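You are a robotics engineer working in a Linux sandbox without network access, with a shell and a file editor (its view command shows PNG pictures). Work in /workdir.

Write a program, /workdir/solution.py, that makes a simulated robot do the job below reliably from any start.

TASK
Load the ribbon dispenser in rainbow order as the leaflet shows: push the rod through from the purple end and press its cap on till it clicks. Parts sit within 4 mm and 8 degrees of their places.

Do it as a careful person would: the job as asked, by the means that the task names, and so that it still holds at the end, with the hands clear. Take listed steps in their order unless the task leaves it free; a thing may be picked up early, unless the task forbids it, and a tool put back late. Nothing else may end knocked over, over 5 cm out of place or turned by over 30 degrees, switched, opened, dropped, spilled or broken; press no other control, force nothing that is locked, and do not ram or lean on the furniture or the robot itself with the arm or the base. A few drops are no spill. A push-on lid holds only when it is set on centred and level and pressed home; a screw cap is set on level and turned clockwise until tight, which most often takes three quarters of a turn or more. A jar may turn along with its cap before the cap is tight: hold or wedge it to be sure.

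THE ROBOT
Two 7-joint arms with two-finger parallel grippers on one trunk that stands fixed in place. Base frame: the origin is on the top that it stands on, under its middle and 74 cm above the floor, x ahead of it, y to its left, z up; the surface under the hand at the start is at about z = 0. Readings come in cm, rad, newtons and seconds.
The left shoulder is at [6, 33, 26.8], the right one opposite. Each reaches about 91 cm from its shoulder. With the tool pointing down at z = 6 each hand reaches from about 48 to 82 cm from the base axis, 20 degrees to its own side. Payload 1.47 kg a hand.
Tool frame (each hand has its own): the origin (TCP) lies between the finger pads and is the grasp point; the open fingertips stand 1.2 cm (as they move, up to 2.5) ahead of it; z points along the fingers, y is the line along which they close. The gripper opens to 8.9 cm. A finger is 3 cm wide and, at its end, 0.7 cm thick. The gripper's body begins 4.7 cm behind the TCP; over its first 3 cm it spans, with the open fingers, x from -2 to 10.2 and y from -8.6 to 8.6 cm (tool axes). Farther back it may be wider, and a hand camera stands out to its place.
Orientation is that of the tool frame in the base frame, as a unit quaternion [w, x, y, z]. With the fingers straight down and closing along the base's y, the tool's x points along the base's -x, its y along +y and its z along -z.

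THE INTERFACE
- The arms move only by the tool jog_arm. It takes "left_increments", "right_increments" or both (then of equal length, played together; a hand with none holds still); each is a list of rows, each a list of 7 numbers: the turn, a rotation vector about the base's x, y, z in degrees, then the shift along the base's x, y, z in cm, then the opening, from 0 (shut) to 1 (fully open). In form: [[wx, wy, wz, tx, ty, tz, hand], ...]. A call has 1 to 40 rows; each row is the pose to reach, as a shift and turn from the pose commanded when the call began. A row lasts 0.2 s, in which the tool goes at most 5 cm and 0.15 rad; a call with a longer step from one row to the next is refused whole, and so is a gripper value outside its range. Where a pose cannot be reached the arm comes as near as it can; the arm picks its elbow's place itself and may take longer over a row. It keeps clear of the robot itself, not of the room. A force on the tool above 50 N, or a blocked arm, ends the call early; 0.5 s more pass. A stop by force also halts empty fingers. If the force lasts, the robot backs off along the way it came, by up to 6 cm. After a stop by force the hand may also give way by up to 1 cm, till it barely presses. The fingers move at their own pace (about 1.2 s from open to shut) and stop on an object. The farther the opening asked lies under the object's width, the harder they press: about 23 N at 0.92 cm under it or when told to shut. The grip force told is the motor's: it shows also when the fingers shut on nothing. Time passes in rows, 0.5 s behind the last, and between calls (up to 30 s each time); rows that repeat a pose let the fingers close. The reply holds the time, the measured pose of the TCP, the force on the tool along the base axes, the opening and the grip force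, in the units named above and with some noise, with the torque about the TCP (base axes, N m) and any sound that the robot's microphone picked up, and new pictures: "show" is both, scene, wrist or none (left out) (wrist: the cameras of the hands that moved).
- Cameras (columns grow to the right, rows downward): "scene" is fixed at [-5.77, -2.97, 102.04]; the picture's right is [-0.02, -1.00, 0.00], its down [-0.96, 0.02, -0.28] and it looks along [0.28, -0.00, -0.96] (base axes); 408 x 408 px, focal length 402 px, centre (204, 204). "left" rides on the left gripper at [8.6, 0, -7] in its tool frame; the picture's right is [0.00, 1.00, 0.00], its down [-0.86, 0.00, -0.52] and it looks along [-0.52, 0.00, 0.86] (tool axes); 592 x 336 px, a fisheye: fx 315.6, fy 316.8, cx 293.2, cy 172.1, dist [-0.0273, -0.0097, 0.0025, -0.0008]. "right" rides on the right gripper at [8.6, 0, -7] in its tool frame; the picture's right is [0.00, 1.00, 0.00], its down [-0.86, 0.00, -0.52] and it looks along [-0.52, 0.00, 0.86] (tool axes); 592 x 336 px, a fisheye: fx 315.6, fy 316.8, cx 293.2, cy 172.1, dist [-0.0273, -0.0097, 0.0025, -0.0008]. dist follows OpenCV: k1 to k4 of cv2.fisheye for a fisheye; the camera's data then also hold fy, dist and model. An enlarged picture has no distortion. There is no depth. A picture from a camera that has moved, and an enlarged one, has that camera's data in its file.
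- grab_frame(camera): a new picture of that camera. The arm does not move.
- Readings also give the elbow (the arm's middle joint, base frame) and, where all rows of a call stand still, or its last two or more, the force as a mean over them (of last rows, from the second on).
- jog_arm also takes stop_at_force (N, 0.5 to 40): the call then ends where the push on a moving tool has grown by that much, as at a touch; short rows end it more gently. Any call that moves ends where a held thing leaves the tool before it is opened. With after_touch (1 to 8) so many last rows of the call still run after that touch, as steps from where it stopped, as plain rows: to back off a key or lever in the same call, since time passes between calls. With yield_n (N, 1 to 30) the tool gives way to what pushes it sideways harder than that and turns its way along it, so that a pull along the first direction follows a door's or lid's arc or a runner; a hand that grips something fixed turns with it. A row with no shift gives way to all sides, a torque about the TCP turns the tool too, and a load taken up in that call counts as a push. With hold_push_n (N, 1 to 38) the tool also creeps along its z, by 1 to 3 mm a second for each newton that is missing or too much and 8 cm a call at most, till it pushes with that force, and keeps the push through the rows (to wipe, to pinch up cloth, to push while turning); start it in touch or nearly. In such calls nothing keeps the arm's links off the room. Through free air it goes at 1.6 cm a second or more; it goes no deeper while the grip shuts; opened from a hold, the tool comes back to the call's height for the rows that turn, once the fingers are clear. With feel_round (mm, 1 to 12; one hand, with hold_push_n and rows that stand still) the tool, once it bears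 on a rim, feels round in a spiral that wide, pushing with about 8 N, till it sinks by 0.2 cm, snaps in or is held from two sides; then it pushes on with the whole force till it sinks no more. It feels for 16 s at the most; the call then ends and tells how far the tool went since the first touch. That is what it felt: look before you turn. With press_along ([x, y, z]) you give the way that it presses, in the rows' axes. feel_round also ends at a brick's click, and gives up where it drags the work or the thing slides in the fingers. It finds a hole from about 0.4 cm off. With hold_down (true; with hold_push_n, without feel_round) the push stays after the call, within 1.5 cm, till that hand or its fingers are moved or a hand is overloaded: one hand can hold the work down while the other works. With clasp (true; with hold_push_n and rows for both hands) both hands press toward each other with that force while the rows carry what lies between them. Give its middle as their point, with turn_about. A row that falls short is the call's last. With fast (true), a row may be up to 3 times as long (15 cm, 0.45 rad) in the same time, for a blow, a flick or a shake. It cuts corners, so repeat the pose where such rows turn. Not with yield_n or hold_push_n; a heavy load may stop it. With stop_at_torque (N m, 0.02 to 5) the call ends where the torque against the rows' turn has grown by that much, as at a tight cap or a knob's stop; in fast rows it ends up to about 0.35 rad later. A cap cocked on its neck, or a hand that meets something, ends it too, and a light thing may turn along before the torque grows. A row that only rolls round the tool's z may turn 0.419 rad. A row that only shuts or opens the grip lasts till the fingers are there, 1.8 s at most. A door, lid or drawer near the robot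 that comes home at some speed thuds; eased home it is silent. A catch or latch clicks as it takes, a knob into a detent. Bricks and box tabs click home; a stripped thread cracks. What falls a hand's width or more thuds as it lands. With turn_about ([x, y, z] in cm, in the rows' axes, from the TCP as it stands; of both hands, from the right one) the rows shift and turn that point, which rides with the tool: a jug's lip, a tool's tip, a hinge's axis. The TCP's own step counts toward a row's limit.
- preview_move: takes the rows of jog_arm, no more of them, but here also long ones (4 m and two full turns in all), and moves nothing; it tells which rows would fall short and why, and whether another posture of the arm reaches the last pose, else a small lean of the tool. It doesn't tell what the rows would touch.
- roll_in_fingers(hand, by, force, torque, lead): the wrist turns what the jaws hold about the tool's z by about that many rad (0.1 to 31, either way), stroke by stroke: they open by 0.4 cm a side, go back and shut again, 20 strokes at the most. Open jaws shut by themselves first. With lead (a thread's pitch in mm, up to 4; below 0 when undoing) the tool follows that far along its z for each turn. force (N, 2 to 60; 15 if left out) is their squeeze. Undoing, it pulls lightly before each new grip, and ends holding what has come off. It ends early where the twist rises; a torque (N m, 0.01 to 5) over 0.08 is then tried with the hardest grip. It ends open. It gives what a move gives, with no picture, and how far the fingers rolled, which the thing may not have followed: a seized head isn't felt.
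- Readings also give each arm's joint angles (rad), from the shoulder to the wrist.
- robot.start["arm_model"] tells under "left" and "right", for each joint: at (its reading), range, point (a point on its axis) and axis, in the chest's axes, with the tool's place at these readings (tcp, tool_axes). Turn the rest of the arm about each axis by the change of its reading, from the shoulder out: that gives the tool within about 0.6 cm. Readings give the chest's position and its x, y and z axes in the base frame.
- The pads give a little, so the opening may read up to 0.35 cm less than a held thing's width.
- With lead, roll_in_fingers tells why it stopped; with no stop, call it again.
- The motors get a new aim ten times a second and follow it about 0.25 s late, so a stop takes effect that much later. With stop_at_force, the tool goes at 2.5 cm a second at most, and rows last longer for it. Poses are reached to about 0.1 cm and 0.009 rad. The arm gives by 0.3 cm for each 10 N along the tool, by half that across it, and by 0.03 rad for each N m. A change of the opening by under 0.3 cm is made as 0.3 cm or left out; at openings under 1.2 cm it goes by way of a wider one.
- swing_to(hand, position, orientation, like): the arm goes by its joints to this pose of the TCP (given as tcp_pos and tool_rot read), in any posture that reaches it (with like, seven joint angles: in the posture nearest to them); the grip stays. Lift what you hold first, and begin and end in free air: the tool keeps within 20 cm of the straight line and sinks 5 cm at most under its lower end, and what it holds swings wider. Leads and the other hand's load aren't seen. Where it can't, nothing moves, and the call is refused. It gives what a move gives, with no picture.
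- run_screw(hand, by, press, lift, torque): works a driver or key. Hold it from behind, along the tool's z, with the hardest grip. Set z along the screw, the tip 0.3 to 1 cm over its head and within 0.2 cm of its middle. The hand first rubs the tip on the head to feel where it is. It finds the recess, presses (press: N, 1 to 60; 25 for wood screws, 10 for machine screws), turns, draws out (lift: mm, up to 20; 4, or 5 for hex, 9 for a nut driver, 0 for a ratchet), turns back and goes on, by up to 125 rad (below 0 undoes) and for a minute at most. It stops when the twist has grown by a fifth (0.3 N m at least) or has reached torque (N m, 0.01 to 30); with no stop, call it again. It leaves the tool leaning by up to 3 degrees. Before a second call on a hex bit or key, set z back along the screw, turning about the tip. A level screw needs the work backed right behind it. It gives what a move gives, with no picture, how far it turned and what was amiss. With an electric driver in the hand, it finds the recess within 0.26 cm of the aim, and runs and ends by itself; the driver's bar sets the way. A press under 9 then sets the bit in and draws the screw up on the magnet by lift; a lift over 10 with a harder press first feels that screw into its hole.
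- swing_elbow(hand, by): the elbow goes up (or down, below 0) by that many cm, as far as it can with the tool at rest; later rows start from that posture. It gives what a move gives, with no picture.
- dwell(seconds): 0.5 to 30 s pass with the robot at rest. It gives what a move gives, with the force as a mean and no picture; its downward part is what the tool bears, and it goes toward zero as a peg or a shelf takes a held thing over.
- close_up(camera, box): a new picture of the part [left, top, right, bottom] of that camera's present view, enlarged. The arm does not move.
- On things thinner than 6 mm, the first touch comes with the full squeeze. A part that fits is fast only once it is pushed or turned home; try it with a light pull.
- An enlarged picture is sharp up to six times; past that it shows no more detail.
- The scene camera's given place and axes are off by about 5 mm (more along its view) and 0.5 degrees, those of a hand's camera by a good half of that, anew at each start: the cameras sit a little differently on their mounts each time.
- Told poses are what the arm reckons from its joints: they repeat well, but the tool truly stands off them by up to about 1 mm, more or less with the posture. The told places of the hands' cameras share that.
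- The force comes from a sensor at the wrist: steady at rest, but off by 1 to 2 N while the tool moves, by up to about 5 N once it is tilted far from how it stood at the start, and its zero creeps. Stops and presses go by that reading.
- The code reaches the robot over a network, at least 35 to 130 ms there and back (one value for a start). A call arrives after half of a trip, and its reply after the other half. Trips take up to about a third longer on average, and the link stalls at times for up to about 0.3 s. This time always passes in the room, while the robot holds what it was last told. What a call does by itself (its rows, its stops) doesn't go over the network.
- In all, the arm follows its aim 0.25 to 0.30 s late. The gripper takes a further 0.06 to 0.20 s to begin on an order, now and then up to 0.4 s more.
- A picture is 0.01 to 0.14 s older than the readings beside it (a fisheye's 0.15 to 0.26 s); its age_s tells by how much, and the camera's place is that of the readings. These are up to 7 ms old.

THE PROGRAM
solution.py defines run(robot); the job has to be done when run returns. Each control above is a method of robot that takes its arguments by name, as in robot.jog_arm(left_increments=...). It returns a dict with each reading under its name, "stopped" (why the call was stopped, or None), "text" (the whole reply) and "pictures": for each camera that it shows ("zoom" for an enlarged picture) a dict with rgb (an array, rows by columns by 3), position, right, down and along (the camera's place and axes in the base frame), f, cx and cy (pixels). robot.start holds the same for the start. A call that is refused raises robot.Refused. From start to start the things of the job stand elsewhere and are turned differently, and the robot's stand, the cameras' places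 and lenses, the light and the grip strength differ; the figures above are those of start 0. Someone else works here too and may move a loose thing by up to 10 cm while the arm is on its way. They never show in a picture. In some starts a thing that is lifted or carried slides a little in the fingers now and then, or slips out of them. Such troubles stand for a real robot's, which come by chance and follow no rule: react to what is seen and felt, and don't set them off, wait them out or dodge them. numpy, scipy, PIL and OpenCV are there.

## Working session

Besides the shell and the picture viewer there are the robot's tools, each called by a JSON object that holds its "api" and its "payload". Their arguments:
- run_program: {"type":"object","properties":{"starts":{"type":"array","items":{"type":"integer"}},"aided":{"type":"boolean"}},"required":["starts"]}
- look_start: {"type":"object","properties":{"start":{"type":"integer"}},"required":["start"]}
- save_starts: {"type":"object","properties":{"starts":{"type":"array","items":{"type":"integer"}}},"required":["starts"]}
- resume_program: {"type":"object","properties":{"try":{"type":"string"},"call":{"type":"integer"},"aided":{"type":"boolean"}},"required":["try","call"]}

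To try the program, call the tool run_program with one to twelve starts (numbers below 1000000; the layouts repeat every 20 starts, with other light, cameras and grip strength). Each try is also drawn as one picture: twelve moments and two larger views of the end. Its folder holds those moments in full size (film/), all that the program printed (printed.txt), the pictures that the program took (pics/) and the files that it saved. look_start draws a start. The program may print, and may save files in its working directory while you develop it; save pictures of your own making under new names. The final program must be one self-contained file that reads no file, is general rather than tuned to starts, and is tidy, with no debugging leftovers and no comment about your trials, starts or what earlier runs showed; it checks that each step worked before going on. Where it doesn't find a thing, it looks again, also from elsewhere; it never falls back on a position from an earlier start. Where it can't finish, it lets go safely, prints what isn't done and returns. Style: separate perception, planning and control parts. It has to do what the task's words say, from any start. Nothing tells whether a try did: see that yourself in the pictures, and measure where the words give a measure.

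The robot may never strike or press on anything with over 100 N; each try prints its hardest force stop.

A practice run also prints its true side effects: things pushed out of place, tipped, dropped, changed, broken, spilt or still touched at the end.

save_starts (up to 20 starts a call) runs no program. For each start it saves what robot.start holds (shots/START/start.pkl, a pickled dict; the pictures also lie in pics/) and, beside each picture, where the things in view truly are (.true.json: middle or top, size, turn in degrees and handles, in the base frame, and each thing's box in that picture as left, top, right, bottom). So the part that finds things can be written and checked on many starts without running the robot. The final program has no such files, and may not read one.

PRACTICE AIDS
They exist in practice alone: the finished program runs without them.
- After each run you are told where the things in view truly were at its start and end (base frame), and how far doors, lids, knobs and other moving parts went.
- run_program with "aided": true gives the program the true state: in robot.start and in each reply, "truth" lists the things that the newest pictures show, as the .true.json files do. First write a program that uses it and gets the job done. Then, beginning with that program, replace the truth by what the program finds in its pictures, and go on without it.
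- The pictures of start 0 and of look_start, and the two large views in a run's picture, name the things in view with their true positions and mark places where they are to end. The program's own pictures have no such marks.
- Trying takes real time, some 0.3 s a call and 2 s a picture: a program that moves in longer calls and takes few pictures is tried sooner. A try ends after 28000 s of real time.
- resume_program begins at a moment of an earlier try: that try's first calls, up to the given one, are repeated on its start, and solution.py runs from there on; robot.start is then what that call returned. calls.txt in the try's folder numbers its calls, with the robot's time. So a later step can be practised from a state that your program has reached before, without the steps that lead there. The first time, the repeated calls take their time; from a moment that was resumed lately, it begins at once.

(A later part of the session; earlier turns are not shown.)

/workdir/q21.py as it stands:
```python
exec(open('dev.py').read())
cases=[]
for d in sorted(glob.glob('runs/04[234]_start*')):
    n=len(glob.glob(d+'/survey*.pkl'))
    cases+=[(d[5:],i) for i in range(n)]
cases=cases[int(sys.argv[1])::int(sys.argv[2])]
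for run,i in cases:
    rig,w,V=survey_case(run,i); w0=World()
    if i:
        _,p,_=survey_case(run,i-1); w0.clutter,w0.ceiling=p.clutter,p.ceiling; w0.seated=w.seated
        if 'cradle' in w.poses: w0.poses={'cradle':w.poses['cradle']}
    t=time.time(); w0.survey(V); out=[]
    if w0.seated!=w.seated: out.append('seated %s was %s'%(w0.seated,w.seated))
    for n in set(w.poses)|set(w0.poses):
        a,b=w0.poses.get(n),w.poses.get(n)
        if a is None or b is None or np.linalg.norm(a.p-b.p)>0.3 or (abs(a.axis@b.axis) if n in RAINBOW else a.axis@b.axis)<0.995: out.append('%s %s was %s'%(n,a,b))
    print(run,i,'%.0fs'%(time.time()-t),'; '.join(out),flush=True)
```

```bash
cd /workdir && sed -n 960,1400p solution.py
```

```text
def opening_for(width):
    return round(width + 1.6, 1)


def hand_points(grip):
    """The open hand around a part, and the fingers' ends as they close on it, in the part's frame."""
    closed = hand_shape(grip.width).points
    return grip.tool(np.r_[hand_shape(opening_for(grip.width)).points, closed[closed[:, 2] > 1]])


def cost_of_hand(grip, pose, space, allowance=0.0):
    """The crowding of the open hand around a part at a pose; it has to be clear of the table and not too flat."""
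    points, steepness = pose(hand_points(grip)), -(pose * grip.tool).R[2, 2]
    if points[:, 2].min() < 0.1 or steepness < 0.55:
        return np.inf
    return crowding(space.room(points) + allowance) + np.arccos(min(steepness, 1))


def cost_of_leaving(grip, goal, space):
    """To let go, a hand opens less than to take."""
    return cost_of_hand(grip, goal, space, 0.3)


def grip_across(along, level, width, camera_bearing, pitch=0.0, cost=0.0):
    """A grip from above across a part's axis, with the fingers' ends down to this level of the part's frame."""
    tool = Pose(R=turn(Y * pitch)) * pointing_down([0, 0, 0], camera_bearing)
    tips = np.array([along, 0, level + FINGER_HALF * abs(np.sin(pitch))])
    return Grip(tool.shifted(tips - tool.R[:, 2] * fingertip(width)), width, cost)


def working_grips(name, seated=()):
    """The grips with which a part can be put into its place."""
    if name == "cradle":
        return [grip_across(along, 1.5, TROUGH_WIDTH, bearing, pitch, abs(along) / 4)
                for along in (0, 2, -2, 4, -4) for bearing in (0, np.pi) for pitch in (0, 0.26, -0.26)
                if abs(along + 8 * pitch) < 4.5]
    if name in RAINBOW:
        slot = RAINBOW.index(name)
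        along = (0.8 * np.sign(2 - slot) if slot in (0, 4) else
                 0.5 * ((RAINBOW[slot - 1] in seated) - (RAINBOW[slot + 1] in seated)))
        level = -1.0 if along else -0.8
        return [grip_across(along, level, WIDTHS[name], bearing) for bearing in (0, np.pi)]
    return [grip_across(-KNOB_OVERHANG, -0.75, WIDTHS[name], np.pi)]


def still_fit(load, seated):
    """Whether a held part sits near enough to its working grip to be put into its place."""
    finger = Z * (fingertip(load.width) - np.array([[0], [2.5]]))
    off = load.pose.inverse(finger) - working_grips(load.name, seated)[0].tool(finger)
    return np.abs(off[:, 0]).max() < 0.25 and -0.85 < off[0, 2] < 0.4


def lowest_fingertips(name, seated):
    """How far down the fingers can follow a spool: to the trough, or to the rims of its two neighbours."""
    slot = RAINBOW.index(name)
    return 4.9 if slot not in (0, 4) and {RAINBOW[slot - 1], RAINBOW[slot + 1]} <= set(seated) else 2.9


def any_grips(name):
    """The grips with which a part can at least be moved, or tipped over if it stands on end."""
    slants = list(itertools.product((0, np.pi), np.radians(np.arange(-30, 31, 5))))
    if name == "rod":
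        return [grip_across(0, -0.75, WIDTHS[name], *slant) for slant in slants] + [
            grip_across(along, -0.35, 2 * SHAFT_RADIUS, *slant, abs(along - 6) / 4)
            for along in (5.5, 7.5, 9.5, 11.5) for slant in slants]
    radius, half, levels = (KNOB_RADIUS, KNOB_HALF, [-0.95]) if name == "cap" else (SPOOL_RADIUS, SPOOL_HALF, [-1.5, 0.9])
    grips = [grip_across(0, levels[0], 2 * radius, *slant) for slant in slants]
    by_the_faces = [grip_across(0, level, 2 * half, *slant, max(level, 0)) for level in levels for slant in slants]
    grips += [grip._replace(tool=Pose.level([0, 0, 0], np.pi / 2) * grip.tool) for grip in by_the_faces]
    for pitch, side, bearing in itertools.product(np.radians([35, 45, 55, 70, 90]), (1, -1), (0, np.pi)):
        along = FINGER_HALF * np.cos(pitch) - half + 0.25
        depth = min(2 * FINGER_HALF * np.sin(pitch), radius - 0.25) if pitch < 1 else FINGER_HALF + 0.5 * np.cos(pitch)
        grips.append(grip_across(side * along, -depth, 2 * radius, bearing, side * pitch))
    return grips


def alike_poses(name, pose):
    """The poses that a part may be taken to have, as it is alike all round or end for end."""
    pose = pose.shifted(Z * max(0, -pose(SHAPES[name].corners)[:, 2].min()))
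    ends = [pose, pose * END_FOR_END] if name in RAINBOW and not pose.on_end else [pose]
    if name in ("cradle", "rod") or not (pose.on_end or leans(name, pose)):
        return ends
    return [end * Pose(R=turn(X * roll)) for end in ends for roll in np.arange(8) * np.pi / 4]


def hovering(tool):
    return Pose([*tool.p[:2], max(tool.p[2], HOVER)], tool.R)


def more_in_the_open(tool):
    """A little higher and nearer to the middle."""
    inward = MIDDLE - tool.p * [1, 1, 0]
    return tool.shifted(inward * 5 / max(np.linalg.norm(inward), 5) + Z * 2 * (tool.p[2] < 25))


def reaches(arm, tool, other_tool=None, spare=0.0):
    """Whether an arm can come down to a pose from above, with the other one parked or at other_tool."""
    if arm.barred_from(tool) or other_tool is not None and arm.other.barred_from(other_tool):
        return False
    other = arm.other.kinematics.parked_joints if other_tool is None else arm.other.kinematics.posture(other_tool, spare)
    postures = (arm.kinematics.posture(pose, spare) for pose in (tool, hovering(tool)))
    gap = 2 if other_tool is None else 4.5
    return other is not None and all(q is not None and arms_apart(arm, q, other) > gap for q in postures)


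def can_put(arm, grips, goal, space):
    return any(np.isfinite(cost_of_leaving(grip, goal, space)) and reaches(arm, goal * grip.tool) for grip in grips)


def plan_transfer(arms, poses, grips, goals, space, goal_space):
    """The handiest way to bring a part, which may be taken to have any of these poses, to one of the goals, which
    come with their costs; or None."""
    options, can_reach = [], functools.cache(lambda arm, pose, grip: reaches(arm, pose * grip.tool))
    for grip in grips:
        takes = finite((grip.cost + cost_of_hand(grip, pose, space), pose) for pose in poses)
        puts = finite((cost + cost_of_leaving(grip, goal, goal_space), goal) for cost, goal in goals if takes)
        options += [(taking + leaving + 0.05 * abs(wrap(goal.yaw - pose.yaw)) - 0.01 * arm.side * pose.p[1],
                     Transfer(arm, pose, grip, goal)) for taking, pose in takes for leaving, goal in puts for arm in arms]
    return next((t for _, t in finite(options) if can_reach(t.arm, t.pose, t.grip) and can_reach(t.arm, t.goal, t.grip)), None)


def plan_removal(rig, world, name, grips, goals):
    """The same with either hand, which may come ever closer to the things that hem the part in."""
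    poses, space = alike_poses(name, world.poses[name]), Space(world, taking=name)
    transfers = (plan_transfer(rig.arms, poses, grips, goals, Space(world, (), name, shave), space) for shave in range(4))
    return next(filter(None, transfers), None)


def thinned(points):
    return points[np.unique((points / 1.5).round(), axis=0, return_index=True)[1]]


def roomy_poses(needs, lie, side, step=2):
    """Poses on the table that point roughly to the left (side 1) or right (side -1), with their costs, the best
    first. needs pairs spaces with the points that want room in them."""
    poses = []
    for yaw in side * np.radians(np.arange(30, 151, 7.5 * step)):
        turned, places = Pose.level([0, 0, 0], yaw) * lie, np.mgrid[14:51:step, -30:31:step, 0:1].reshape(3, -1).T
        for stride, (space, points) in itertools.product((37, 7), needs):  # a few of the points rule out most places
            places = places[space.room(turned(points[::stride]) + places[:, None]) >= LEAST_ROOM]
        for place in places:
            cost = sum(crowding(space.room(turned(points) + place)) for space, points in needs)
            poses.append((cost + 0.3 * abs(np.cos(yaw)) + 0.02 * np.linalg.norm((place - MIDDLE) * [2, 1, 0]),
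                          turned.shifted(place)))
    return finite(poses)


# In the cradle's frame: where rod and cap set out from, and from where the other hand looks at the rod's tip.
STARTS = {"rod": home("rod") * Pose([-(ROD_REACH - KNOB_HALF + 1.5), 0, 0]), "cap": home("cap") * Pose([-3, 0, 0])}
LOOKOUTS = [pointing_down([4, side * 7, HOVER + 2.5], np.pi - side * 0.2) for side in (1, -1)]
# Fingers that back the white wall while the rod goes in, back the knob while the cap goes on, or push the cap.
BEHIND_WALL = Grip(pointing_down([-WALL_OUTSIDE - FINGER_HALF - 0.1, 0, 2.6 + fingertip(3)], np.pi), 3.0, 0)
BEHIND_KNOB = Grip(pointing_down([WALL_OUTSIDE + 2 * KNOB_HALF + FINGER_HALF, 0, 3.3 + fingertip(0)], 0), 0.0, 0)
BEHIND_CAP = Grip(END_FOR_END * BEHIND_KNOB.tool, 0.0, 0)


def crew(rig, cradle):
    """Which arm puts in the rod and which one the cap."""
    return {"rod": rig.right, "cap": rig.left} if cradle.axis[1] < 0 else {"rod": rig.left, "cap": rig.right}


def work_needs(world):
    """The room that loading takes around the cradle, now and once the spools and the rod have left their rests."""
    rod, cap = (hand_points(working_grips(name)[0]) for name in ("rod", "cap"))
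    middle = [np.mgrid[-8.5:8.5:12j, -5:5:8j, 0:1].reshape(3, -1).T]
    ends = [STARTS["cap"](cap), home("cap")(cap), hand_points(BEHIND_WALL), hand_points(BEHIND_KNOB)]
    if not set(RAINBOW) <= set(world.seated):
        middle += [thinned(home(name)(hand_points(grip))) for name in RAINBOW[::4] for grip in working_grips(name)]
    if "rod" not in world.seated:
        ends += [STARTS["rod"](np.r_[rod, KNOB.corners] + X * depth) for depth in np.arange(0, ROD_REACH + 1, 1.5)]
    return [(Space(world, ["cradle"]), np.concatenate(middle)),
            (Space(world, ["cradle", "rod", *RAINBOW]), thinned(np.concatenate(ends)))]


def both_reach(rig, world, cradle):
    """Whether the two arms can work together at the cradle's ends."""
    rod, cap = (working_grips(name)[0].tool for name in ("rod", "cap"))
    rod_arm, cap_arm = crew(rig, cradle).values()
    needs = [(cap_arm, STARTS["cap"] * cap), (rod_arm, home("rod") * rod, STARTS["cap"] * cap),
             (rod_arm, home("rod") * rod, home("cap") * cap), (rod_arm, BEHIND_KNOB.tool, BEHIND_CAP.tool)]
    if "rod" not in world.seated:
        needs = [(rod_arm, STARTS["rod"] * rod, *other) for other in (LOOKOUTS[:1], LOOKOUTS[1:], ())] + needs
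    return (abs(cradle.axis[1]) > 0.4
            and all(reaches(arm, *(cradle * tool for tool in tools), spare=SPARE) for arm, *tools in needs)
            and ("rod" in world.seated or rod_arm.kinematics.posture(
                hovering(cradle * STARTS["rod"] * rod), SPARE, cradle * home("rod") * rod) is not None))


def same_place(pose, other):
    return np.all(np.less(pose.apart(other), (2.5, 0.15)))


def workable(rig, world):
    cradle = world.poses["cradle"]
    return (not leans("cradle", cradle) and both_reach(rig, world, cradle)
            and all(space.room(cradle(points)) > LEAST_ROOM for space, points in work_needs(world)))


def work_places(rig, world, step=2):
    """Poses with their costs at which the cradle can be loaded, if possible with rod and cap taken as they lie."""
    needs, places = work_needs(world), []
    takes = {name: (world.poses[name], working_grips(name)[0], Space(world, ["cradle"], name))
             for name in ("rod", "cap") if name in world.poses}
    for side in (-1, 1):
        arms = crew(rig, Pose.level([0, 0, 0], side * np.pi / 2))
        regrips = sum(not plan_transfer([arms[name]], [pose], [grip], [(0, pose)], space, space)
                      for name, (pose, grip, space) in takes.items())
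        options = (option for option in roomy_poses(needs, Pose(), side, step) if both_reach(rig, world, option[1]))
        for cost, cradle in itertools.islice(options, 30):
            gaps = [np.linalg.norm(np.maximum(np.abs(cradle.inverse(pose.p)[:2]) - (7.25, 3), 0))
                    for pose, _, _ in takes.values()]
            places.append((cost + 0.5 * regrips + sum(max(0, 7 - gap) for gap in gaps), cradle))
    return places if len(places) > 8 or step == 1 else work_places(rig, world, 1)


def free_places(world, name, arm):
    """Poses with their costs at which a part can be laid down so that this arm can take it for its place; a part
    that cannot be tipped over where it is may also be stood on end there."""
    height, dip = LIES[name][name != "cap"]
    grip = working_grips(name, world.seated)[0]
    points = thinned(np.r_[SHAPES[name].points * [1, 1.5, 1], hand_points(grip)])
    options = roomy_poses([(Space(world, [name]), points)], Pose(Z * height, turn(Y * dip)), -arm.side)
    places = list(itertools.islice((option for option in options if reaches(arm, option[1] * grip.tool)), 60))
    height_on_end, dip = LIES[name][-1]
    return places + [(cost + 4, place * Pose(Z * (height_on_end - height), turn(Y * end * dip)))
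                     for cost, place in places if name != "rod" for end in (1, -1)]


def place_for_load(arm, world):
    """The best free place for the part that an arm holds, or None."""
    name, grip, space = arm.load.name, Grip(arm.load.pose.inverse, arm.load.width, 0), Space(world)
    goals = work_places(arm.rig, world) if name == "cradle" else free_places(world, name, arm)
    options = finite((cost + cost_of_leaving(grip, goal, space), goal) for cost, goal in goals)
    return next((goal for _, goal in options if reaches(arm, goal * grip.tool)), None)


def plan_route(arm, goal, space, onward):
    """Poses with their joint angles through which an arm can swing to a goal clear of everything; or None. The way
    may be tight only close to an end that is tight itself."""
    kinematics, points = arm.kinematics, np.concatenate([pose(thinned(shape.points)) for shape, pose in arm.bodies()])
    start, end = arm.joints, kinematics.posture(goal, onward=onward)
    if end is None:
        return None

    def sweep(postures):
        swept = np.array([kinematics.chain(joints)[0](points) for joints in postures])
        gaps = [arms_apart(arm, joints, arm.other.joints) for joints in postures]
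        return swept, np.min([space.room(swept), swept[..., 2].min(axis=1) - 2, gaps], axis=0)

    def is_free(one, other):
        swept, room = sweep(np.linspace(one, other, 6 + int(np.abs(other - one).max() / 0.12)))
        from_ends = np.linalg.norm(swept[:, None] - ends, axis=3).mean(axis=2)
        return np.all(room > np.min(room_at_ends - 0.3 + 0.1 * from_ends, axis=1, initial=ROUTE_ROOM))

    ends, room_at_ends = sweep([start, end])
    between, heading = (arm.aim.p + goal.p) / 2, kinematics.chain((start + end) / 2)[0].yaw
    detours = [pointing_down([*(between + pull * (MIDDLE - between))[:2], between[2] + rise], heading)
               for rise in (0, 5, 11) for pull in (0, 0.5, 1)]
    for stops in [[]] + [[pose] for pose in detours]:
        route = [(pose, kinematics.posture(pose)) for pose in stops] + [(goal, end)]
        legs = [start] + [joints for _, joints in route]
        if all(joints is not None for joints in legs) and all(map(is_free, legs, legs[1:])):
            return route
    return None


# ---------------------------------------------------------------- control: arms and cameras

class Trouble(Exception):
    """A step did not go as it should."""


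class Blocked(Trouble):
    """An arm does not get to a pose, and trying again will not help."""


class NoWay(Blocked):
    """The same, without anything having been touched."""


class BadPlace(Trouble):
    """The cradle has to stand elsewhere."""


# A held part, with its pose in the tool's frame and the pose that it was taken from.
Load = collections.namedtuple("Load", "name shape pose width origin")


class Rig:
    """The robot and its newest readings."""

    def __init__(self, robot):
        self.robot, self.reading, self.sounds = robot, robot.start, ""
        self.left, self.right = self.arms = [Arm(self, hand) for hand in ("left", "right")]
        self.left.other, self.right.other = self.right, self.left

    def move(self, control, **arguments):
        try:
            self.reading = getattr(self.robot, control)(**arguments)
        except self.robot.Refused as refusal:
            raise NoWay("%s was refused: %s" % (control, refusal)) from refusal
        self.sounds += str(self.reading.get("heard") or "")
        return self.reading

    def shift_both(self, shifts):
        """Moves both hands at once, each by its own short shift. Returns why it was stopped, or None."""
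        rows = {arm.hand + "_increments": [[0, 0, 0, *(share * by).tolist(), arm.opening / FULL_GAP] for share in (0.5, 1, 1)]
                for arm, by in shifts.items()}
        reply = self.move("jog_arm", **rows)
        return [arm.arrived(arm.aim.shifted(by), reply) for arm, by in shifts.items()][0]

    def hands(self):
        return [(hand_shape(round(arm.gap, 1)), arm.pose) for arm in self.arms]


class Camera:
    """The camera on one hand."""

    def __init__(self, arm):
        self.arm, self.robot, self.mount = arm, arm.rig.robot, Mount(0.2, 0.004)
        self.whole = View(self.robot.start["pictures"][arm.hand], self.mount)
        self.calibrated = False

    def picture(self):
        picture = self.robot.grab_frame(camera=self.arm.hand)["pictures"][self.arm.hand]
        return View(picture, self.mount, self.arm.rig.hands())

    def close_up(self, points):
        """An enlarged picture that takes in these points as far as the camera sees them."""
        pixels = self.whole.project(points, (self.arm.pose * HAND_CAMERA).nudged(self.mount.error))
        low, high = (np.clip(corner, 0, self.whole.size) for corner in (pixels.min(axis=0), pixels.max(axis=0)))
        half = np.minimum(max((high - low).max(), 60), self.whole.size) / 2
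        middle = np.clip((low + high) / 2, half, self.whole.size - half)
        reply = self.robot.close_up(camera=self.arm.hand, box=[int(v) for v in (*(middle - half), *(middle + half))])
        return View(reply["pictures"]["zoom"], self.mount, self.arm.rig.hands())

    def calibrate(self):
        """Takes the colour cast from the table below, and the camera's seat from the open fingers."""
        rgb = self.picture().rgb.reshape(-1, 3) + 1
        self.mount.balance = self.mount.balance / np.median(rgb / rgb.mean(axis=1, keepdims=True), axis=0)
        picture = self.robot.close_up(camera=self.arm.hand, box=[125, 0, 461, 336])["pictures"]["zoom"]
        self.calibrated = calibrate(View(picture, self.mount), self.arm.pose) > 0.6


class Arm:
    """One arm with its hand."""

    def __init__(self, rig, hand):
        self.rig, self.hand, self.other, self.load = rig, hand, None, None
        self.kinematics = Kinematics(rig.robot.start, hand)
        self.side = self.kinematics.side
        self.aim, self.opening = self.pose, FULL_GAP
        self.setbacks = []  # goals that it did not get to; one that is listed twice is barred
        self.camera = Camera(self)

    def read(self, name):
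        return np.array(self.rig.reading["%s_%s" % (self.hand, name)], float)

    @property
    def pose(self):
        return Pose(self.read("tcp_pos"), Rotation.from_quat(np.roll(self.read("tool_rot"), -1)).as_matrix())

    @property
    def gap(self):
        return float(self.read("finger_gap"))

    @property
    def force(self):
        return self.read("force")

    @property
    def joints(self):
        return self.read("joint angles")

    @property
    def holding(self):
        return self.load is not None and self.gap > self.load.width - 0.6

    def barred_from(self, tool):
        return sum(np.linalg.norm((pose.p - tool.p)[:2]) < 2.5 and pose.apart(tool)[1] < 0.2 for pose in self.setbacks) > 1

    def bodies(self):
        """The hand and what it holds, in the tool's frame."""
        return [(hand_shape(round(self.gap, 1)), Pose())] + ([(self.load.shape, self.load.pose)] if self.load else [])

    def tool_for(self, pose):
        """The tool's pose that gives the held part this one."""
        return pose * self.load.pose.inverse

    def arrived(self, goal, reply):
        self.aim = self.pose if reply["stopped"] else goal
        return reply["stopped"]

    def jog(self, goal, step=3.0, **options):
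        """A straight line to a pose, then a moment's rest. Returns why it was stopped, or None."""
        distance, angle = self.aim.apart(goal)
        count = min(int(max(distance / step, angle / 0.1)) + 1, 39)
        change = np.r_[np.degrees(turn_vector(goal.R @ self.aim.R.T)), goal.p - self.aim.p]
        rows = [[*(change * min(row / count, 1)).tolist(), self.opening / FULL_GAP] for row in range(1, count + 2)]
        return self.arrived(goal, self.rig.move("jog_arm", **{self.hand + "_increments": rows}, **options))

    def fingers(self, opening):
        self.opening = float(np.clip(opening, 0, FULL_GAP))
        rows = [[0, 0, 0, 0, 0, 0, self.opening / FULL_GAP]] * 3
        return self.arrived(self.aim, self.rig.move("jog_arm", **{self.hand + "_increments": rows}))

    def swing(self, goal, joints, splits=3):
        """Turns the joints evenly till they give this pose; a wide arc, or one that is refused, goes in two halves."""
        halfway_joints = (self.joints + joints) / 2
        halfway = self.kinematics.chain(halfway_joints)[0]
        orientation = np.roll(Rotation.from_matrix(goal.R).as_quat(), 1).tolist()
        if not splits or np.linalg.norm(halfway.p - (self.aim.p + goal.p) / 2) < 12:
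            try:
                return self.arrived(goal, self.rig.move("swing_to", hand=self.hand, position=goal.p.tolist(),
                                                        orientation=orientation, like=joints.tolist()))
            except NoWay:
                if not splits:
                    raise
        return self.swing(halfway, halfway_joints, splits - 1) or self.swing(goal, joints, splits - 1)


# ---------------------------------------------------------------- control: looking and handling

# Where a hand takes pictures, as x, y to its own side, and whether its camera looks inward (1) or outward (-1).
SURVEY_PLACES = ((33, 29, 1), (30, 14, 1), (33, 0, 1))
SEARCH_PLACES = ((48, 18, 1), (46, 22, -1), (30, 18, -1), (20, 6, 1))


class Handler:
    """Looks at the parts, takes them and lays them down."""

    def __init__(self, robot):
        self.rig, self.world = Rig(robot), World()

    def check_stop(self, arm, goal, stopped):
        """A move may only be stopped by a touch just before its goal. A goal is barred after a hard stop or after
        two touches."""
        touched = "as was asked" in (stopped or "")
        if stopped and not (touched and arm.pose.apart(goal)[0] < 0.25):
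            arm.setbacks += [goal] * (1 if touched else 0 if "left the tool" in stopped else 2)
```

```bash
cd /workdir && sed -n 1400,1880p solution.py
```

```text
            arm.setbacks += [goal] * (1 if touched else 0 if "left the tool" in stopped else 2)
            raise (Blocked if arm.barred_from(goal) else Trouble)("the %s hand was %s" % (arm.hand, stopped))

    def move(self, arm, goal, **options):
        """A straight move that has to get to its goal."""
        self.check_stop(arm, goal, arm.jog(goal, **options))
        if arm.pose.apart(goal)[0] > 0.6:
            arm.aim = arm.pose
            arm.setbacks += [goal] * 2
            raise NoWay("the %s hand falls short of its goal" % arm.hand)

    def swing(self, arm, goal, onward):
        route = plan_route(arm, goal, Space(self.world), onward)
        if route is None:
            raise NoWay("the %s hand has no free way" % arm.hand)
        for pose, joints in route:
            self.check_stop(arm, goal, arm.swing(pose, joints))

    def travel(self, arm, goal, onward=None):
        """Up from between the parts, and over them to a pose, from where it may go straight onward; tight places are
        left and entered in a straight line."""
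        if arm.aim.p[2] < HOVER - 0.5:
            self.move(arm, hovering(arm.aim))
        try:
            self.swing(arm, goal, onward)
        except NoWay:
            arm.setbacks += [goal] * 2
            self.move(arm, more_in_the_open(arm.aim))
            self.swing(arm, more_in_the_open(goal), onward or goal)
            del arm.setbacks[-2:]
        self.move(arm, goal)

    def park(self, *arms):
        for arm in sorted(arms, key=lambda arm: arm.side * arm.aim.p[1]):
            if arm.aim.apart(arm.kinematics.parked)[0] > 1:
                self.travel(arm, arm.kinematics.parked)

    def pictures(self, places):
        """Each hand in turn passes over its half of the table and takes pictures."""
        self.park(*self.rig.arms)
        views = []
        for arm in self.rig.arms:
            arm.fingers(FULL_GAP)
            for x, y, inward in places:
                with contextlib.suppress(NoWay):
                    self.travel(arm, pointing_down([x, arm.side * y, 25], inward * arm.side * np.pi / 2))
                if not arm.camera.calibrated:
                    arm.camera.calibrate()
                views.append(arm.camera.picture())
            self.park(arm)
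        return views

    def survey(self):
        views = self.pictures(SURVEY_PLACES)
        self.world.survey(views)
        if self.world.missing:
            self.world.survey(views + self.pictures(SEARCH_PLACES))
        if self.world.missing:
            raise Trouble("not found: " + ", ".join(self.world.missing))

    def loads(self, but=None):
        return [(arm.load.shape, arm.pose * arm.load.pose) for arm in self.rig.arms if arm.load and arm is not but]

    def snap(self, arm, shape, pose):
        return arm.camera.close_up(pose(shape.middle + (shape.corners - shape.middle) * (1 + 1.2 / shape.radius)))

    def measure(self, name, shape, guesses, views, freedom, slack, others):
        """Fits a part to close views, from each guess in turn till one is borne out well. Returns the pose and how
        well the worst view bears it out."""
        def starts():
            yield guesses[0], slack
            yield vote(shape, guesses[0], views, freedom, 0.8, others), 0.25
            yield from ((guess, slack) for guess in guesses[1:])

        best, pose = 0.38, None
        for guess, its_slack in starts():
            fitted, support = fit(shape, guess, views, freedom, its_slack, others)
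            if np.nan_to_num(support).min() > best:
                best, pose = np.nan_to_num(support).min(), fitted
            if best > 0.7:
                break
        if pose is None:
            raise Trouble("the %s is not as expected" % name)
        return pose, best

    def look_at(self, arm, name, slack=0.7, views=None):
        """Measures a loose part anew from close by."""
        shape, pose = self.world.shape(name), self.world.poses[name]
        if name == "cradle" and not leans(name, pose):
            pose = Pose.level(pose.p * [1, 1, 0], pose.yaw)
        views, others = views or [self.snap(arm, shape, pose)], self.world.bodies(name) + self.loads()
        guesses = [pose * Pose(shift) for shift in (0 * X, 0.5 * X, -0.5 * X, 0.6 * Y, -0.6 * Y)] + tilted(name, pose)
        freedom = usual_freedom(name, pose)
        pose, _ = self.measure(name, shape, guesses, views, freedom, slack, others)
        if name == "cap" and cap_is_backwards(views, pose):
            pose, _ = self.measure(name, shape, [pose * END_FOR_END], views, freedom, 0.3, others)
        self.world.poses[name] = pose
        return pose

    def look_at_load(self, arm, views=None):
        """Measures how the part now sits in the fingers. Returns how sure that is."""
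        name, shape, pose, _, _ = arm.load
        if not arm.holding:
            raise Trouble("the %s has slipped out" % name)
        views, others = views or [self.snap(arm, shape, arm.pose * pose)], self.world.bodies() + self.loads(arm)
        guesses = [arm.pose * pose.shifted(slide) for slide in (0, 0.6 * Z, -0.6 * Z, 0.6 * X, -0.6 * X)]
        guesses += tilted(name, arm.pose * pose)
        pose, support = self.measure(name, shape, guesses, views, freedom_of(IN_HAND, pose), 0.7, others)
        arm.load = arm.load._replace(pose=arm.pose.inverse * pose)
        return support

    def follow_load(self, arm):
        """The same where the last measurement will do if the picture tells too little."""
        try:
            self.look_at_load(arm)
        except Trouble:
            if not arm.holding:
                raise

    def approach(self, name, transfer):
        """Brings the open hand over a part. Returns whether the part lies as was planned for."""
        arm, self.world.poses[name], grip, _ = transfer
        self.park(arm.other)
        arm.fingers(opening_for(grip.width))
        self.travel(arm, hovering(transfer.pose * grip.tool))
        return self.look_at(arm, name).axis @ transfer.pose.axis > 0.99

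    def grasp(self, name, arm, grip):
        planned = self.world.poses[name] * grip.tool
        top = self.world.poses[name](self.world.shape(name).corners)[:, 2].max()
        up = Z - planned.R[2, 1] * planned.R[:, 1]  # as steeply as the fingers can pass the part's sides
        above = up / up[2] * (top + 1.5 - planned(hand_shape(grip.width).corners)[:, 2].min())
        self.move(arm, planned.shifted(above))
        tool = self.look_at(arm, name, 0.4) * grip.tool
        if tool.apart(planned)[1] > 0.3:
            raise Trouble("the %s lies otherwise than it seemed" % name)
        self.move(arm, tool.shifted(above))
        self.move(arm, tool, stop_at_force=5)
        arm.fingers(grip.width - 1.2)
        if not -0.5 < arm.gap - grip.width < 0.3:
            arm.fingers(opening_for(grip.width))
            raise Trouble("the fingers did not close on the %s" % name)
        origin = self.world.poses.pop(name)
        in_hand = Pose(arm.pose.inverse(origin.p) * [1, 0, 1], grip.tool.R.T)
        arm.load = Load(name, self.world.shape(name), in_hand, grip.width, origin)

    def lift(self, arm):
        self.move(arm, arm.aim.shifted(Z * 2), step=0.7)
        self.move(arm, hovering(arm.aim), step=1.5)
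        self.follow_load(arm)

    def take(self, name, transfer):
        """Picks a part up if it lies as was planned for, and returns whether it does. A grip that fails is a setback."""
        try:
            if self.approach(name, transfer):
                self.grasp(name, transfer.arm, transfer.grip)
                self.lift(transfer.arm)
        except Trouble:
            transfer.arm.setbacks.append(transfer.pose * transfer.grip.tool)
            raise
        return transfer.arm.load is not None

    def let_go(self, arm):
        name, _, pose, width, _ = arm.load
        self.world.poses[name], arm.load = arm.pose * pose, None
        arm.fingers(width + 1.1)
        self.move(arm, hovering(arm.aim), step=1.5)

    def lay_down(self, arm, goal):
        name = arm.load.name
        self.travel(arm, hovering(arm.tool_for(goal)))
        self.follow_load(arm)
        tool = arm.tool_for(goal)
        if not arm.jog(tool.shifted(Z * 0.8), stop_at_force=5):
            arm.jog(tool.shifted(Z * -0.3), step=0.1, stop_at_force=3)
        if not arm.holding or arm.pose.p[2] > tool.p[2] + 1.0:
            arm.setbacks += [tool] * 2
            raise Trouble("the %s did not come down as it should" % name)
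        self.let_go(arm)
        self.world.poses[name] = goal
        self.look_at(arm, name)


# ---------------------------------------------------------------- the job

LOADING_ORDER = ("red", "blue", "orange", "green", "yellow")  # the ends first, while the fingers have room
ROUNDS = 12  # after a trouble, the table is surveyed anew and the job taken up where it stands
HELD_PRESS, FIRM_PRESS = 23.0, 36.0  # N on the cap: through the grip, and through the shut fingers
FAILURES = (Trouble, ValueError, IndexError, cv2.error)  # a picture that shows too little may also upset a fit


class Job(Handler):
    """The steps of the leaflet."""

    def __init__(self, robot):
        super().__init__(robot)
        self.work_place, self.bad_places = None, []

    @property
    def clicked(self):
        return "snap" in self.rig.sounds or "click" in self.rig.sounds

    @property
    def cradle(self):
        return self.world.poses["cradle"]

    def carry_cradle(self):
        """Brings the cradle to the best place for the work. Returns whether there is one."""
        goals = [(cost + 3 * sum(same_place(goal, bad) for bad in self.bad_places), goal)
                 for cost, goal in work_places(self.rig, self.world)]
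        transfer = plan_removal(self.rig, self.world, "cradle", working_grips("cradle"), goals)
        if transfer:
            if not self.take("cradle", transfer):
                raise Trouble("the cradle lies otherwise than it seemed")
            self.lay_down(transfer.arm, transfer.goal)
        return bool(transfer)

    def place_cradle(self):
        """Sees to it that the cradle stands where both hands can work at its ends."""
        if self.world.caught("rod") or self.work_place and same_place(self.work_place, self.cradle):
            return
        will_do = workable(self.rig, self.world)
        if not will_do or any(same_place(self.cradle, bad) for bad in self.bad_places):
            if not self.carry_cradle() and not will_do:
                raise Trouble("the cradle cannot be brought to a place with room around it")
        self.work_place = self.cradle

    def drop_work_place(self):
        if self.work_place:
            self.bad_places.append(self.work_place)
        self.work_place = None

    def pick_up(self, name, arms, grips, goal, goal_space):
        """Takes a part so that it can go to the goal, and returns the hand; or else only makes that easier."""
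        poses = alike_poses(name, self.world.poses[name])
        direct = plan_transfer(arms, poses, grips, [(0, goal)], Space(self.world, taking=name), goal_space)
        transfer = direct or plan_removal(self.rig, self.world, name, any_grips(name), free_places(self.world, name, arms[0]))
        if transfer is None:
            beside_cradle = np.linalg.norm(poses[0].p - self.cradle.p) < 13
            raise (BadPlace if beside_cradle else Trouble)("no hand can take the %s" % name)
        if self.take(name, transfer) and not direct:
            self.lay_down(transfer.arm, transfer.goal)
        return transfer.arm if transfer.arm.load else None

    def fetch(self, name, arms, goal):
        """Gets a part into one of these hands, held so that it can go to the goal; if need be, it is first moved."""
        grips = working_grips(name, self.world.seated)
        goal_space = Space(self.world, ["cradle"] if name in RAINBOW else [], name)
        arms = [arm for arm in arms if can_put(arm, grips, goal, goal_space)]
        if not arms:
            raise BadPlace("no hand can bring the %s to its place" % name)
        for _ in range(6):
            try:
                arm = self.pick_up(name, arms, grips, goal, goal_space)
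            except Blocked as trouble:  # away from the cradle, whose place is not to blame
                raise Trouble(trouble) from trouble
            if arm:
                self.check_grip(arm, look=False)
                return arm
        raise Trouble("the %s does not come to lie well" % name)

    def check_grip(self, arm, look=True):
        if look:
            self.look_at_load(arm)
        if not still_fit(arm.load, self.world.seated):
            arm.setbacks.append(arm.tool_for(arm.load.origin))
            raise Trouble("the %s has slid in the fingers" % arm.load.name)

    def check_seated(self, arm, name):
        self.look_at(arm, "cradle", 0.4)
        self.world.poses[name] = self.cradle * home(name)
        if not at_home(name, self.look_at(arm, name, 0.4), self.cradle, (0.3, 0.1)):
            raise Trouble("the %s is not in its place" % name)
        self.world.seat(name)

    def lower_spool(self, arm, name, miss):
        """Takes aim anew and lowers a spool, by miss off its slot's middle. Returns whether it went in."""
        inward = -X * np.sign(home(name).p[0]) * (name in RAINBOW[::4])

        def tool_at(offset):
            return arm.tool_for(self.cradle * home(name).shifted(offset))

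        self.move(arm, tool_at(0.4 * inward + Z * 6.2))
        self.check_grip(arm)
        self.look_at(arm, "cradle", 0.3)
        lowest = max(-0.1, lowest_fingertips(name, self.world.seated) - tool_at(0)(Z * fingertip(arm.load.width))[2])
        aim = 0.06 * inward + X * miss
        self.move(arm, tool_at(0.4 * inward + Z * 6.2))
        if not arm.jog(tool_at(0.4 * inward + Z * 2.8), stop_at_force=5):
            self.move(arm, tool_at(aim + Z * 2.8), step=0.15)
            arm.jog(tool_at(aim + Z * lowest), step=0.2, stop_at_force=6)
        went_in = arm.pose.p[2] < tool_at(Z * (lowest + 0.45)).p[2]
        if not went_in:
            self.move(arm, arm.aim.shifted(Z * 2.5), step=1.0)
        return went_in

    def load_spool(self, name):
        arm = self.fetch(name, self.rig.arms, self.cradle * home(name))
        tool = arm.tool_for(self.cradle * home(name))
        self.travel(arm, Pose([*self.cradle.p[:2], HOVER + 0.5], tool.R), tool)
        self.look_at(arm, "cradle")
        if not any(self.lower_spool(arm, name, miss) for miss in (0, 0, 0.12, -0.12)):
            raise Trouble("the %s spool does not go into its slot" % name)
        self.let_go(arm)
        self.check_seated(arm, name)

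    def back(self, arm, grip, standoff):
        """Sets the fingers down behind an end of the cradle."""
        self.travel(arm, hovering(self.cradle * grip.tool.shifted(X * standoff)))
        arm.fingers(FULL_GAP)
        self.look_at(arm, "cradle")
        arm.fingers(grip.width)
        self.move(arm, self.cradle * grip.tool.shifted(X * standoff + Z * 4))
        self.move(arm, self.cradle * grip.tool.shifted(X * standoff), stop_at_force=5)
        arm.jog(self.cradle * grip.tool, step=0.2, stop_at_force=3)

    def line_up_rod(self, arm, helper):
        """Brings the rod's tip before its hole, as the other hand's camera sees the two from both sides."""
        self.fetch("rod", [arm], self.cradle * STARTS["rod"])
        self.travel(arm, hovering(arm.tool_for(self.cradle * STARTS["rod"])), arm.tool_for(self.cradle * home("rod")))
        self.check_grip(arm)
        helper.fingers(FULL_GAP)
        self.travel(helper, self.cradle * LOOKOUTS[0])
        self.look_at(helper, "cradle")
        self.move(arm, hovering(arm.tool_for(self.cradle * STARTS["rod"])))
        self.move(arm, arm.tool_for(self.cradle * STARTS["rod"]), stop_at_force=5)
        for lookouts in (LOOKOUTS, LOOKOUTS[::-1], LOOKOUTS):
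            cradle_views, rod_views = [], []
            for lookout in lookouts:
                self.travel(helper, self.cradle * lookout)
                cradle_views.append(self.snap(helper, self.world.shape("cradle"), self.cradle))
                rod_views.append(self.snap(helper, arm.load.shape, arm.pose * arm.load.pose))
            if not in_rainbow_order(cradle_views, self.look_at(helper, "cradle", 0.4, cradle_views)):
                raise Trouble("the spools are not in their order")
            support = self.look_at_load(arm, rod_views)
            self.move(arm, arm.tool_for(self.cradle * STARTS["rod"]))
            if support > 0.6:
                break

    def insert_rod(self):
        arm, helper = crew(self.rig, self.cradle).values()
        if self.world.caught("rod"):
            self.approach("rod", Transfer(arm, self.world.poses["rod"], working_grips("rod")[0], None))
            self.grasp("rod", arm, working_grips("rod")[0])
        else:
            self.line_up_rod(arm, helper)
        goal = arm.tool_for(self.cradle * home("rod"))
        self.back(helper, BEHIND_WALL, -0.6)
        for beyond in (0.6, 0.1):  # after a stop by force the hand gives way, and takes the rod along
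            if not arm.jog(goal.shifted(-self.cradle.axis * beyond), step=0.6, stop_at_force=10):
                break
        if not arm.holding or arm.pose.apart(goal)[0] > 0.7:
            raise Trouble("the rod does not go through")
        self.move(helper, helper.aim.shifted(-self.cradle.axis * 1.5))
        self.let_go(arm)
        self.move(helper, hovering(helper.aim))
        self.check_seated(arm, "rod")

    def squeeze(self, arm, helper, most):
        """The hands close in on cap and knob step by step till the cap clicks or the force is reached; then they
        ease off, and the one behind the knob stands clear."""
        axis, unloaded = self.cradle.axis, arm.force
        for _ in range(20):
            if (self.clicked or (unloaded - arm.force) @ axis > most
                    or self.rig.shift_both({arm: 0.15 * axis, helper: -0.15 * axis})):
                break
        self.rig.shift_both({hand: hand.pose.p - hand.aim.p for hand in self.rig.arms})
        self.move(helper, helper.aim.shifted(axis))

    def put_cap_on(self, arm, helper):
        self.fetch("cap", [arm], self.cradle * STARTS["cap"])
        self.travel(arm, hovering(arm.tool_for(self.cradle * home("cap"))), arm.tool_for(self.cradle * STARTS["cap"]))
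        self.back(helper, BEHIND_KNOB, 1.0)
        self.look_at(arm, "cradle")
        self.move(arm, hovering(arm.tool_for(self.cradle * STARTS["cap"])))
        self.move(arm, arm.tool_for(self.cradle * STARTS["cap"]), stop_at_force=5)
        self.check_grip(arm)
        self.move(arm, arm.tool_for(self.cradle * STARTS["cap"]))
        goal, self.rig.sounds = arm.tool_for(self.cradle * home("cap")), ""
        arm.jog(goal, step=0.15, stop_at_force=5)
        if not arm.holding or arm.pose.apart(goal)[0] > 0.8:
            self.move(arm, arm.tool_for(self.cradle * STARTS["cap"]))
            raise Trouble("the cap does not go onto the rod")
        try:
            self.squeeze(arm, helper, HELD_PRESS)
        finally:
            self.let_go(arm)

    def push_cap_home(self, arm, helper):
        """Presses with the shut fingers behind the cap, which bears more than a grip does."""
        self.back(helper, BEHIND_KNOB, 1.0)
        self.back(arm, BEHIND_CAP, -2.0)
        self.squeeze(arm, helper, FIRM_PRESS)
        self.move(arm, arm.aim.shifted(-self.cradle.axis))
        self.move(arm, hovering(arm.aim))
        arm.fingers(FULL_GAP)

    def press_cap(self):
        helper, arm = crew(self.rig, self.cradle).values()
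        if not self.world.caught("cap"):
            self.put_cap_on(arm, helper)
        if not self.clicked:
            self.push_cap_home(arm, helper)
        self.move(helper, hovering(helper.aim))
        helper.fingers(FULL_GAP)
        if not self.clicked:
            raise Trouble("the cap does not click")
        self.check_seated(arm, "cap")
        self.world.unseat("rod")
        self.check_seated(helper, "rod")

    def work(self):
        if "cap" in self.world.seated and not self.clicked:
            self.world.unseat("cap")
        if "cap" not in self.world.seated:
            self.place_cradle()
        for name in LOADING_ORDER:
            if name not in self.world.seated:
                self.load_spool(name)
        if "rod" not in self.world.seated:
            self.insert_rod()
        if "cap" not in self.world.seated:
            self.press_cap()

    def draw_out(self, arm):
        """Takes the held rod back out of the cradle; if it holds fast, it is let go there."""
        short = way_to_go("rod", arm.pose * arm.load.pose, self.cradle)
        if short is not None:
            goal = arm.aim.shifted(self.cradle.axis * (TRAVEL["rod"] - short + 1.5))
            if short < 8 or arm.jog(goal, step=0.6, stop_at_force=10):
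                self.let_go(arm)

    def put_back(self, arm):
        """Lays the held part down where it came from, or else on a free place, or else on whatever lies below."""
        name, origin = arm.load.name, arm.load.origin
        good_origin = (not leans(name, origin) and origin.p[2] < (3 if name in TRAVEL else AXLE_HEIGHT + 0.3)
                       and not arm.barred_from(arm.tool_for(origin)))
        for attempt in range(0 if good_origin else 1, 4):
            goal = arm.holding and (place_for_load(arm, self.world) if attempt else origin)
            if not goal:
                break
            with contextlib.suppress(Trouble):
                self.park(arm.other)
                self.lay_down(arm, goal)
        if arm.holding:
            arm.jog(Pose(arm.aim.p * [1, 1, 0], arm.aim.R), stop_at_force=3)
            self.let_go(arm)
        arm.load = None

    def free_hands(self):
        """Whatever went wrong, leaves both hands empty and parked."""
        for arm in self.rig.arms:
            if arm.holding and arm.load.name == "rod":
                self.draw_out(arm)
            if arm.load:
                self.put_back(arm)
        self.park(*self.rig.arms)

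    def give_up(self):
        with contextlib.suppress(*FAILURES):
            self.free_hands()
        undone = [name for name in (*RAINBOW, "rod", "cap") if name not in self.world.seated]
        print("Not done: putting in", ", ".join(undone or ["(all is in, but the hands may not be clear)"]))


def run(robot):
    job = Job(robot)
    for _ in range(ROUNDS):
        try:
            job.free_hands()
            job.survey()
            job.work()
            job.free_hands()
            print("The dispenser is loaded.")
            return
        except FAILURES as trouble:
            print("Trouble: %s." % trouble)
            if isinstance(trouble, (Blocked, BadPlace)):
                job.drop_work_place()
    job.give_up()
```

```bash
cd /workdir && for i in $(seq 1 56); do if pgrep -f q21.py >/dev/null; then sleep 10; else break; fi; done; cat v/a.txt v/b.txt | wc -l; cat v/a.txt v/b.txt | sort | awk 'NF>3'
```

```text
42
043_start212 3 24s seated ('red', 'orange', 'yellow', 'green', 'blue') was ('yellow', 'green', 'blue'); orange None was [42.74 -32.28 2.45] heading 89.1 slope 0.3; red None was [42.75 -34.92 2.50] heading 89.8 slope 0.3
043_start212 4 24s seated ('red', 'orange', 'yellow', 'green', 'blue') was ('red', 'yellow', 'green', 'blue'); orange None was [42.79 -32.28 2.39] heading 88.5 slope 0.6
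043_start212 5 29s seated ('red', 'orange', 'yellow', 'green', 'blue') was ('orange', 'yellow', 'green', 'blue'); red None was [43.07 25.10 1.09] heading -97.8 slope 21.2
```

```bash
cd /workdir && for i in $(seq 1 57); do if pgrep -f q21.py >/dev/null; then sleep 10; else break; fi; done; cat v/a.txt v/b.txt | wc -l; cat v/a.txt v/b.txt | sort | awk 'NF>3'
```

```text
76
043_start212 3 24s seated ('red', 'orange', 'yellow', 'green', 'blue') was ('yellow', 'green', 'blue'); orange None was [42.74 -32.28 2.45] heading 89.1 slope 0.3; red None was [42.75 -34.92 2.50] heading 89.8 slope 0.3
043_start212 4 24s seated ('red', 'orange', 'yellow', 'green', 'blue') was ('red', 'yellow', 'green', 'blue'); orange None was [42.79 -32.28 2.39] heading 88.5 slope 0.6
043_start212 5 29s seated ('red', 'orange', 'yellow', 'green', 'blue') was ('orange', 'yellow', 'green', 'blue'); red None was [43.07 25.10 1.09] heading -97.8 slope 21.2
044_start248 4 65s rod [39.90 -11.03 1.48] heading 171.2 slope 5.3 was [39.95 -11.16 1.85] heading 71.6 slope -0.5
044_start248 5 68s rod [39.88 -11.01 1.49] heading 171.6 slope 4.9 was [39.90 -11.36 1.70] heading 73.2 slope 0.0
044_start248 6 77s rod [39.89 -11.02 1.51] heading 171.4 slope 4.8 was [39.92 -11.28 1.68] heading 74.7 slope -0.3
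044_start250 1 20s rod [24.41 -15.38 2.03] heading 106.4 slope -0.2 was [24.33 -15.25 1.71] heading 106.4 slope 0.4
044_start250 2 25s rod [24.39 -15.36 2.00] heading 106.1 slope -0.9 was [24.32 -15.26 1.68] heading 105.6 slope -0.5
```

```bash
cd /workdir && pgrep -f q21.py; cat dall.sh; (nohup bash dall.sh > v/dall.txt 2>&1 &); sleep 570; cat v/dall.txt | tail -30
```

```text
13593
13595
(OMP_NUM_THREADS=1 python3 dry.py 0 2 4 6 8 10 12 14 16 18 > v/a.txt 2>&1 &  OMP_NUM_THREADS=1 python3 dry.py 1 3 5 7 9 11 13 15 17 19 > v/b.txt 2>&1; wait); cat v/a.txt v/b.txt | cut -c1-420
```

```bash
cd /workdir; pgrep -af "q21.py|dry.py"; tr -d '\000' < v/a.txt | cut -c1-250; tr -d '\000' < v/b.txt | cut -c1-250
```

```text
0 ok 113s calls 217 craR redR bluR oraR greR yelR rodL capR | cradle [42.00 6.00 0.00] heading 105.0 slope 0.0 | leaflet 5.0 yellow right [43.78 -25.67 5.50] heading 119.9 slope -0.4
2 ok 63s calls 216 [NOROUTE left [37.75 46.15 33.69] heading 180.0 slope 0.0 -> [44.00 34.00 32.00] heading 90.0 slope 0.0] redL bluL oraL greL yelL rodR rodR capL | cradle [34.20 16.50 0.05] heading -93.7 slope -0.0 | leaflet 4.3 orange left [45.95 
4 ok 72s calls 234 craL redL bluR oraL greR yelR rodR capL capL | cradle [42.00 22.00 0.00] heading -75.0 slope 0.0 | leaflet 2.3 rod right [48.87 -3.65 5.98] heading -75.0 slope 0.0
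6 ok 92s calls 249 craL redL bluL oraL greL yelR rodR rodL capL/10 capR | cradle [30.00 -22.00 0.00] heading 90.0 slope 0.0 | leaflet 3.7 green right [46.61 -16.09 20.90] heading 12.0 slope 0.1
8 ok 135s calls 219 craL redR bluR oraL greL yelR rodR capL | cradle [25.00 5.00 0.00] heading -90.0 slope 0.0 | leaflet 3.5 yellow right [45.37 -11.08 5.73] heading -86.4 slope 1.3
10 ok 66s calls 236 craL redR bluR oraL greR yelR rodR capR capL | cradle [34.00 20.00 0.00] heading -135.0 slope 0.0 | leaflet 5.5 cap left [42.63 28.63 5.98] heading 45.0 slope 0.0
044_start259 6 45s 
044_start259 8 87s 
1 ok 171s calls 254 craR redL bluL oraL greL yelL + rodR/12 + rodL + + capR capR + | cradle [32.00 -20.00 0.00] heading 135.0 slope 0.0 | leaflet 1.4 rod right [30.90 -2.59 12.45] heading -2.3 slope -11.9
3 ok 66s calls 219 craR redL bluL oraL greL yelR rodL capR | cradle [38.00 -22.00 0.00] heading 75.0 slope 0.0 | leaflet 4.6 rod left [44.87 3.65 5.98] heading 75.0 slope 0.0
5 ok 78s calls 232 craL redL bluL oraL greL yelR rodR rodL capR | cradle [34.00 -8.00 0.00] heading 90.0 slope 0.0 | leaflet 3.4 yellow right [47.10 -3.71 5.55] heading 92.4 slope -1.0
7 ok 73s calls 216 craR redL bluL oraL greL yelL rodL + capR | cradle [30.00 -22.00 0.00] heading 90.0 slope 0.0 | leaflet 5.1 orange left [44.15 23.51 5.35] heading 76.2 slope -0.4
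9 ok 64s calls 232 craR redL bluL oraL greL yelL rodL capL/25 capR | cradle [30.00 -12.00 0.00] heading 75.0 slope 0.0 | leaflet 3.3 rod left [36.87 13.65 5.98] heading 75.0 slope 0.0
11 ok 69s calls 220 craR redR bluL oraL greL yelR rodL + capR | cradle [32.00 -18.00 0.00] heading 90.0 slope 0.0 | leaflet 4.4 orange left [45.84 13.67 5.54] heading 88.6 slope -0.3
044_start259 7 56s 
044_start259 9 79s 
```

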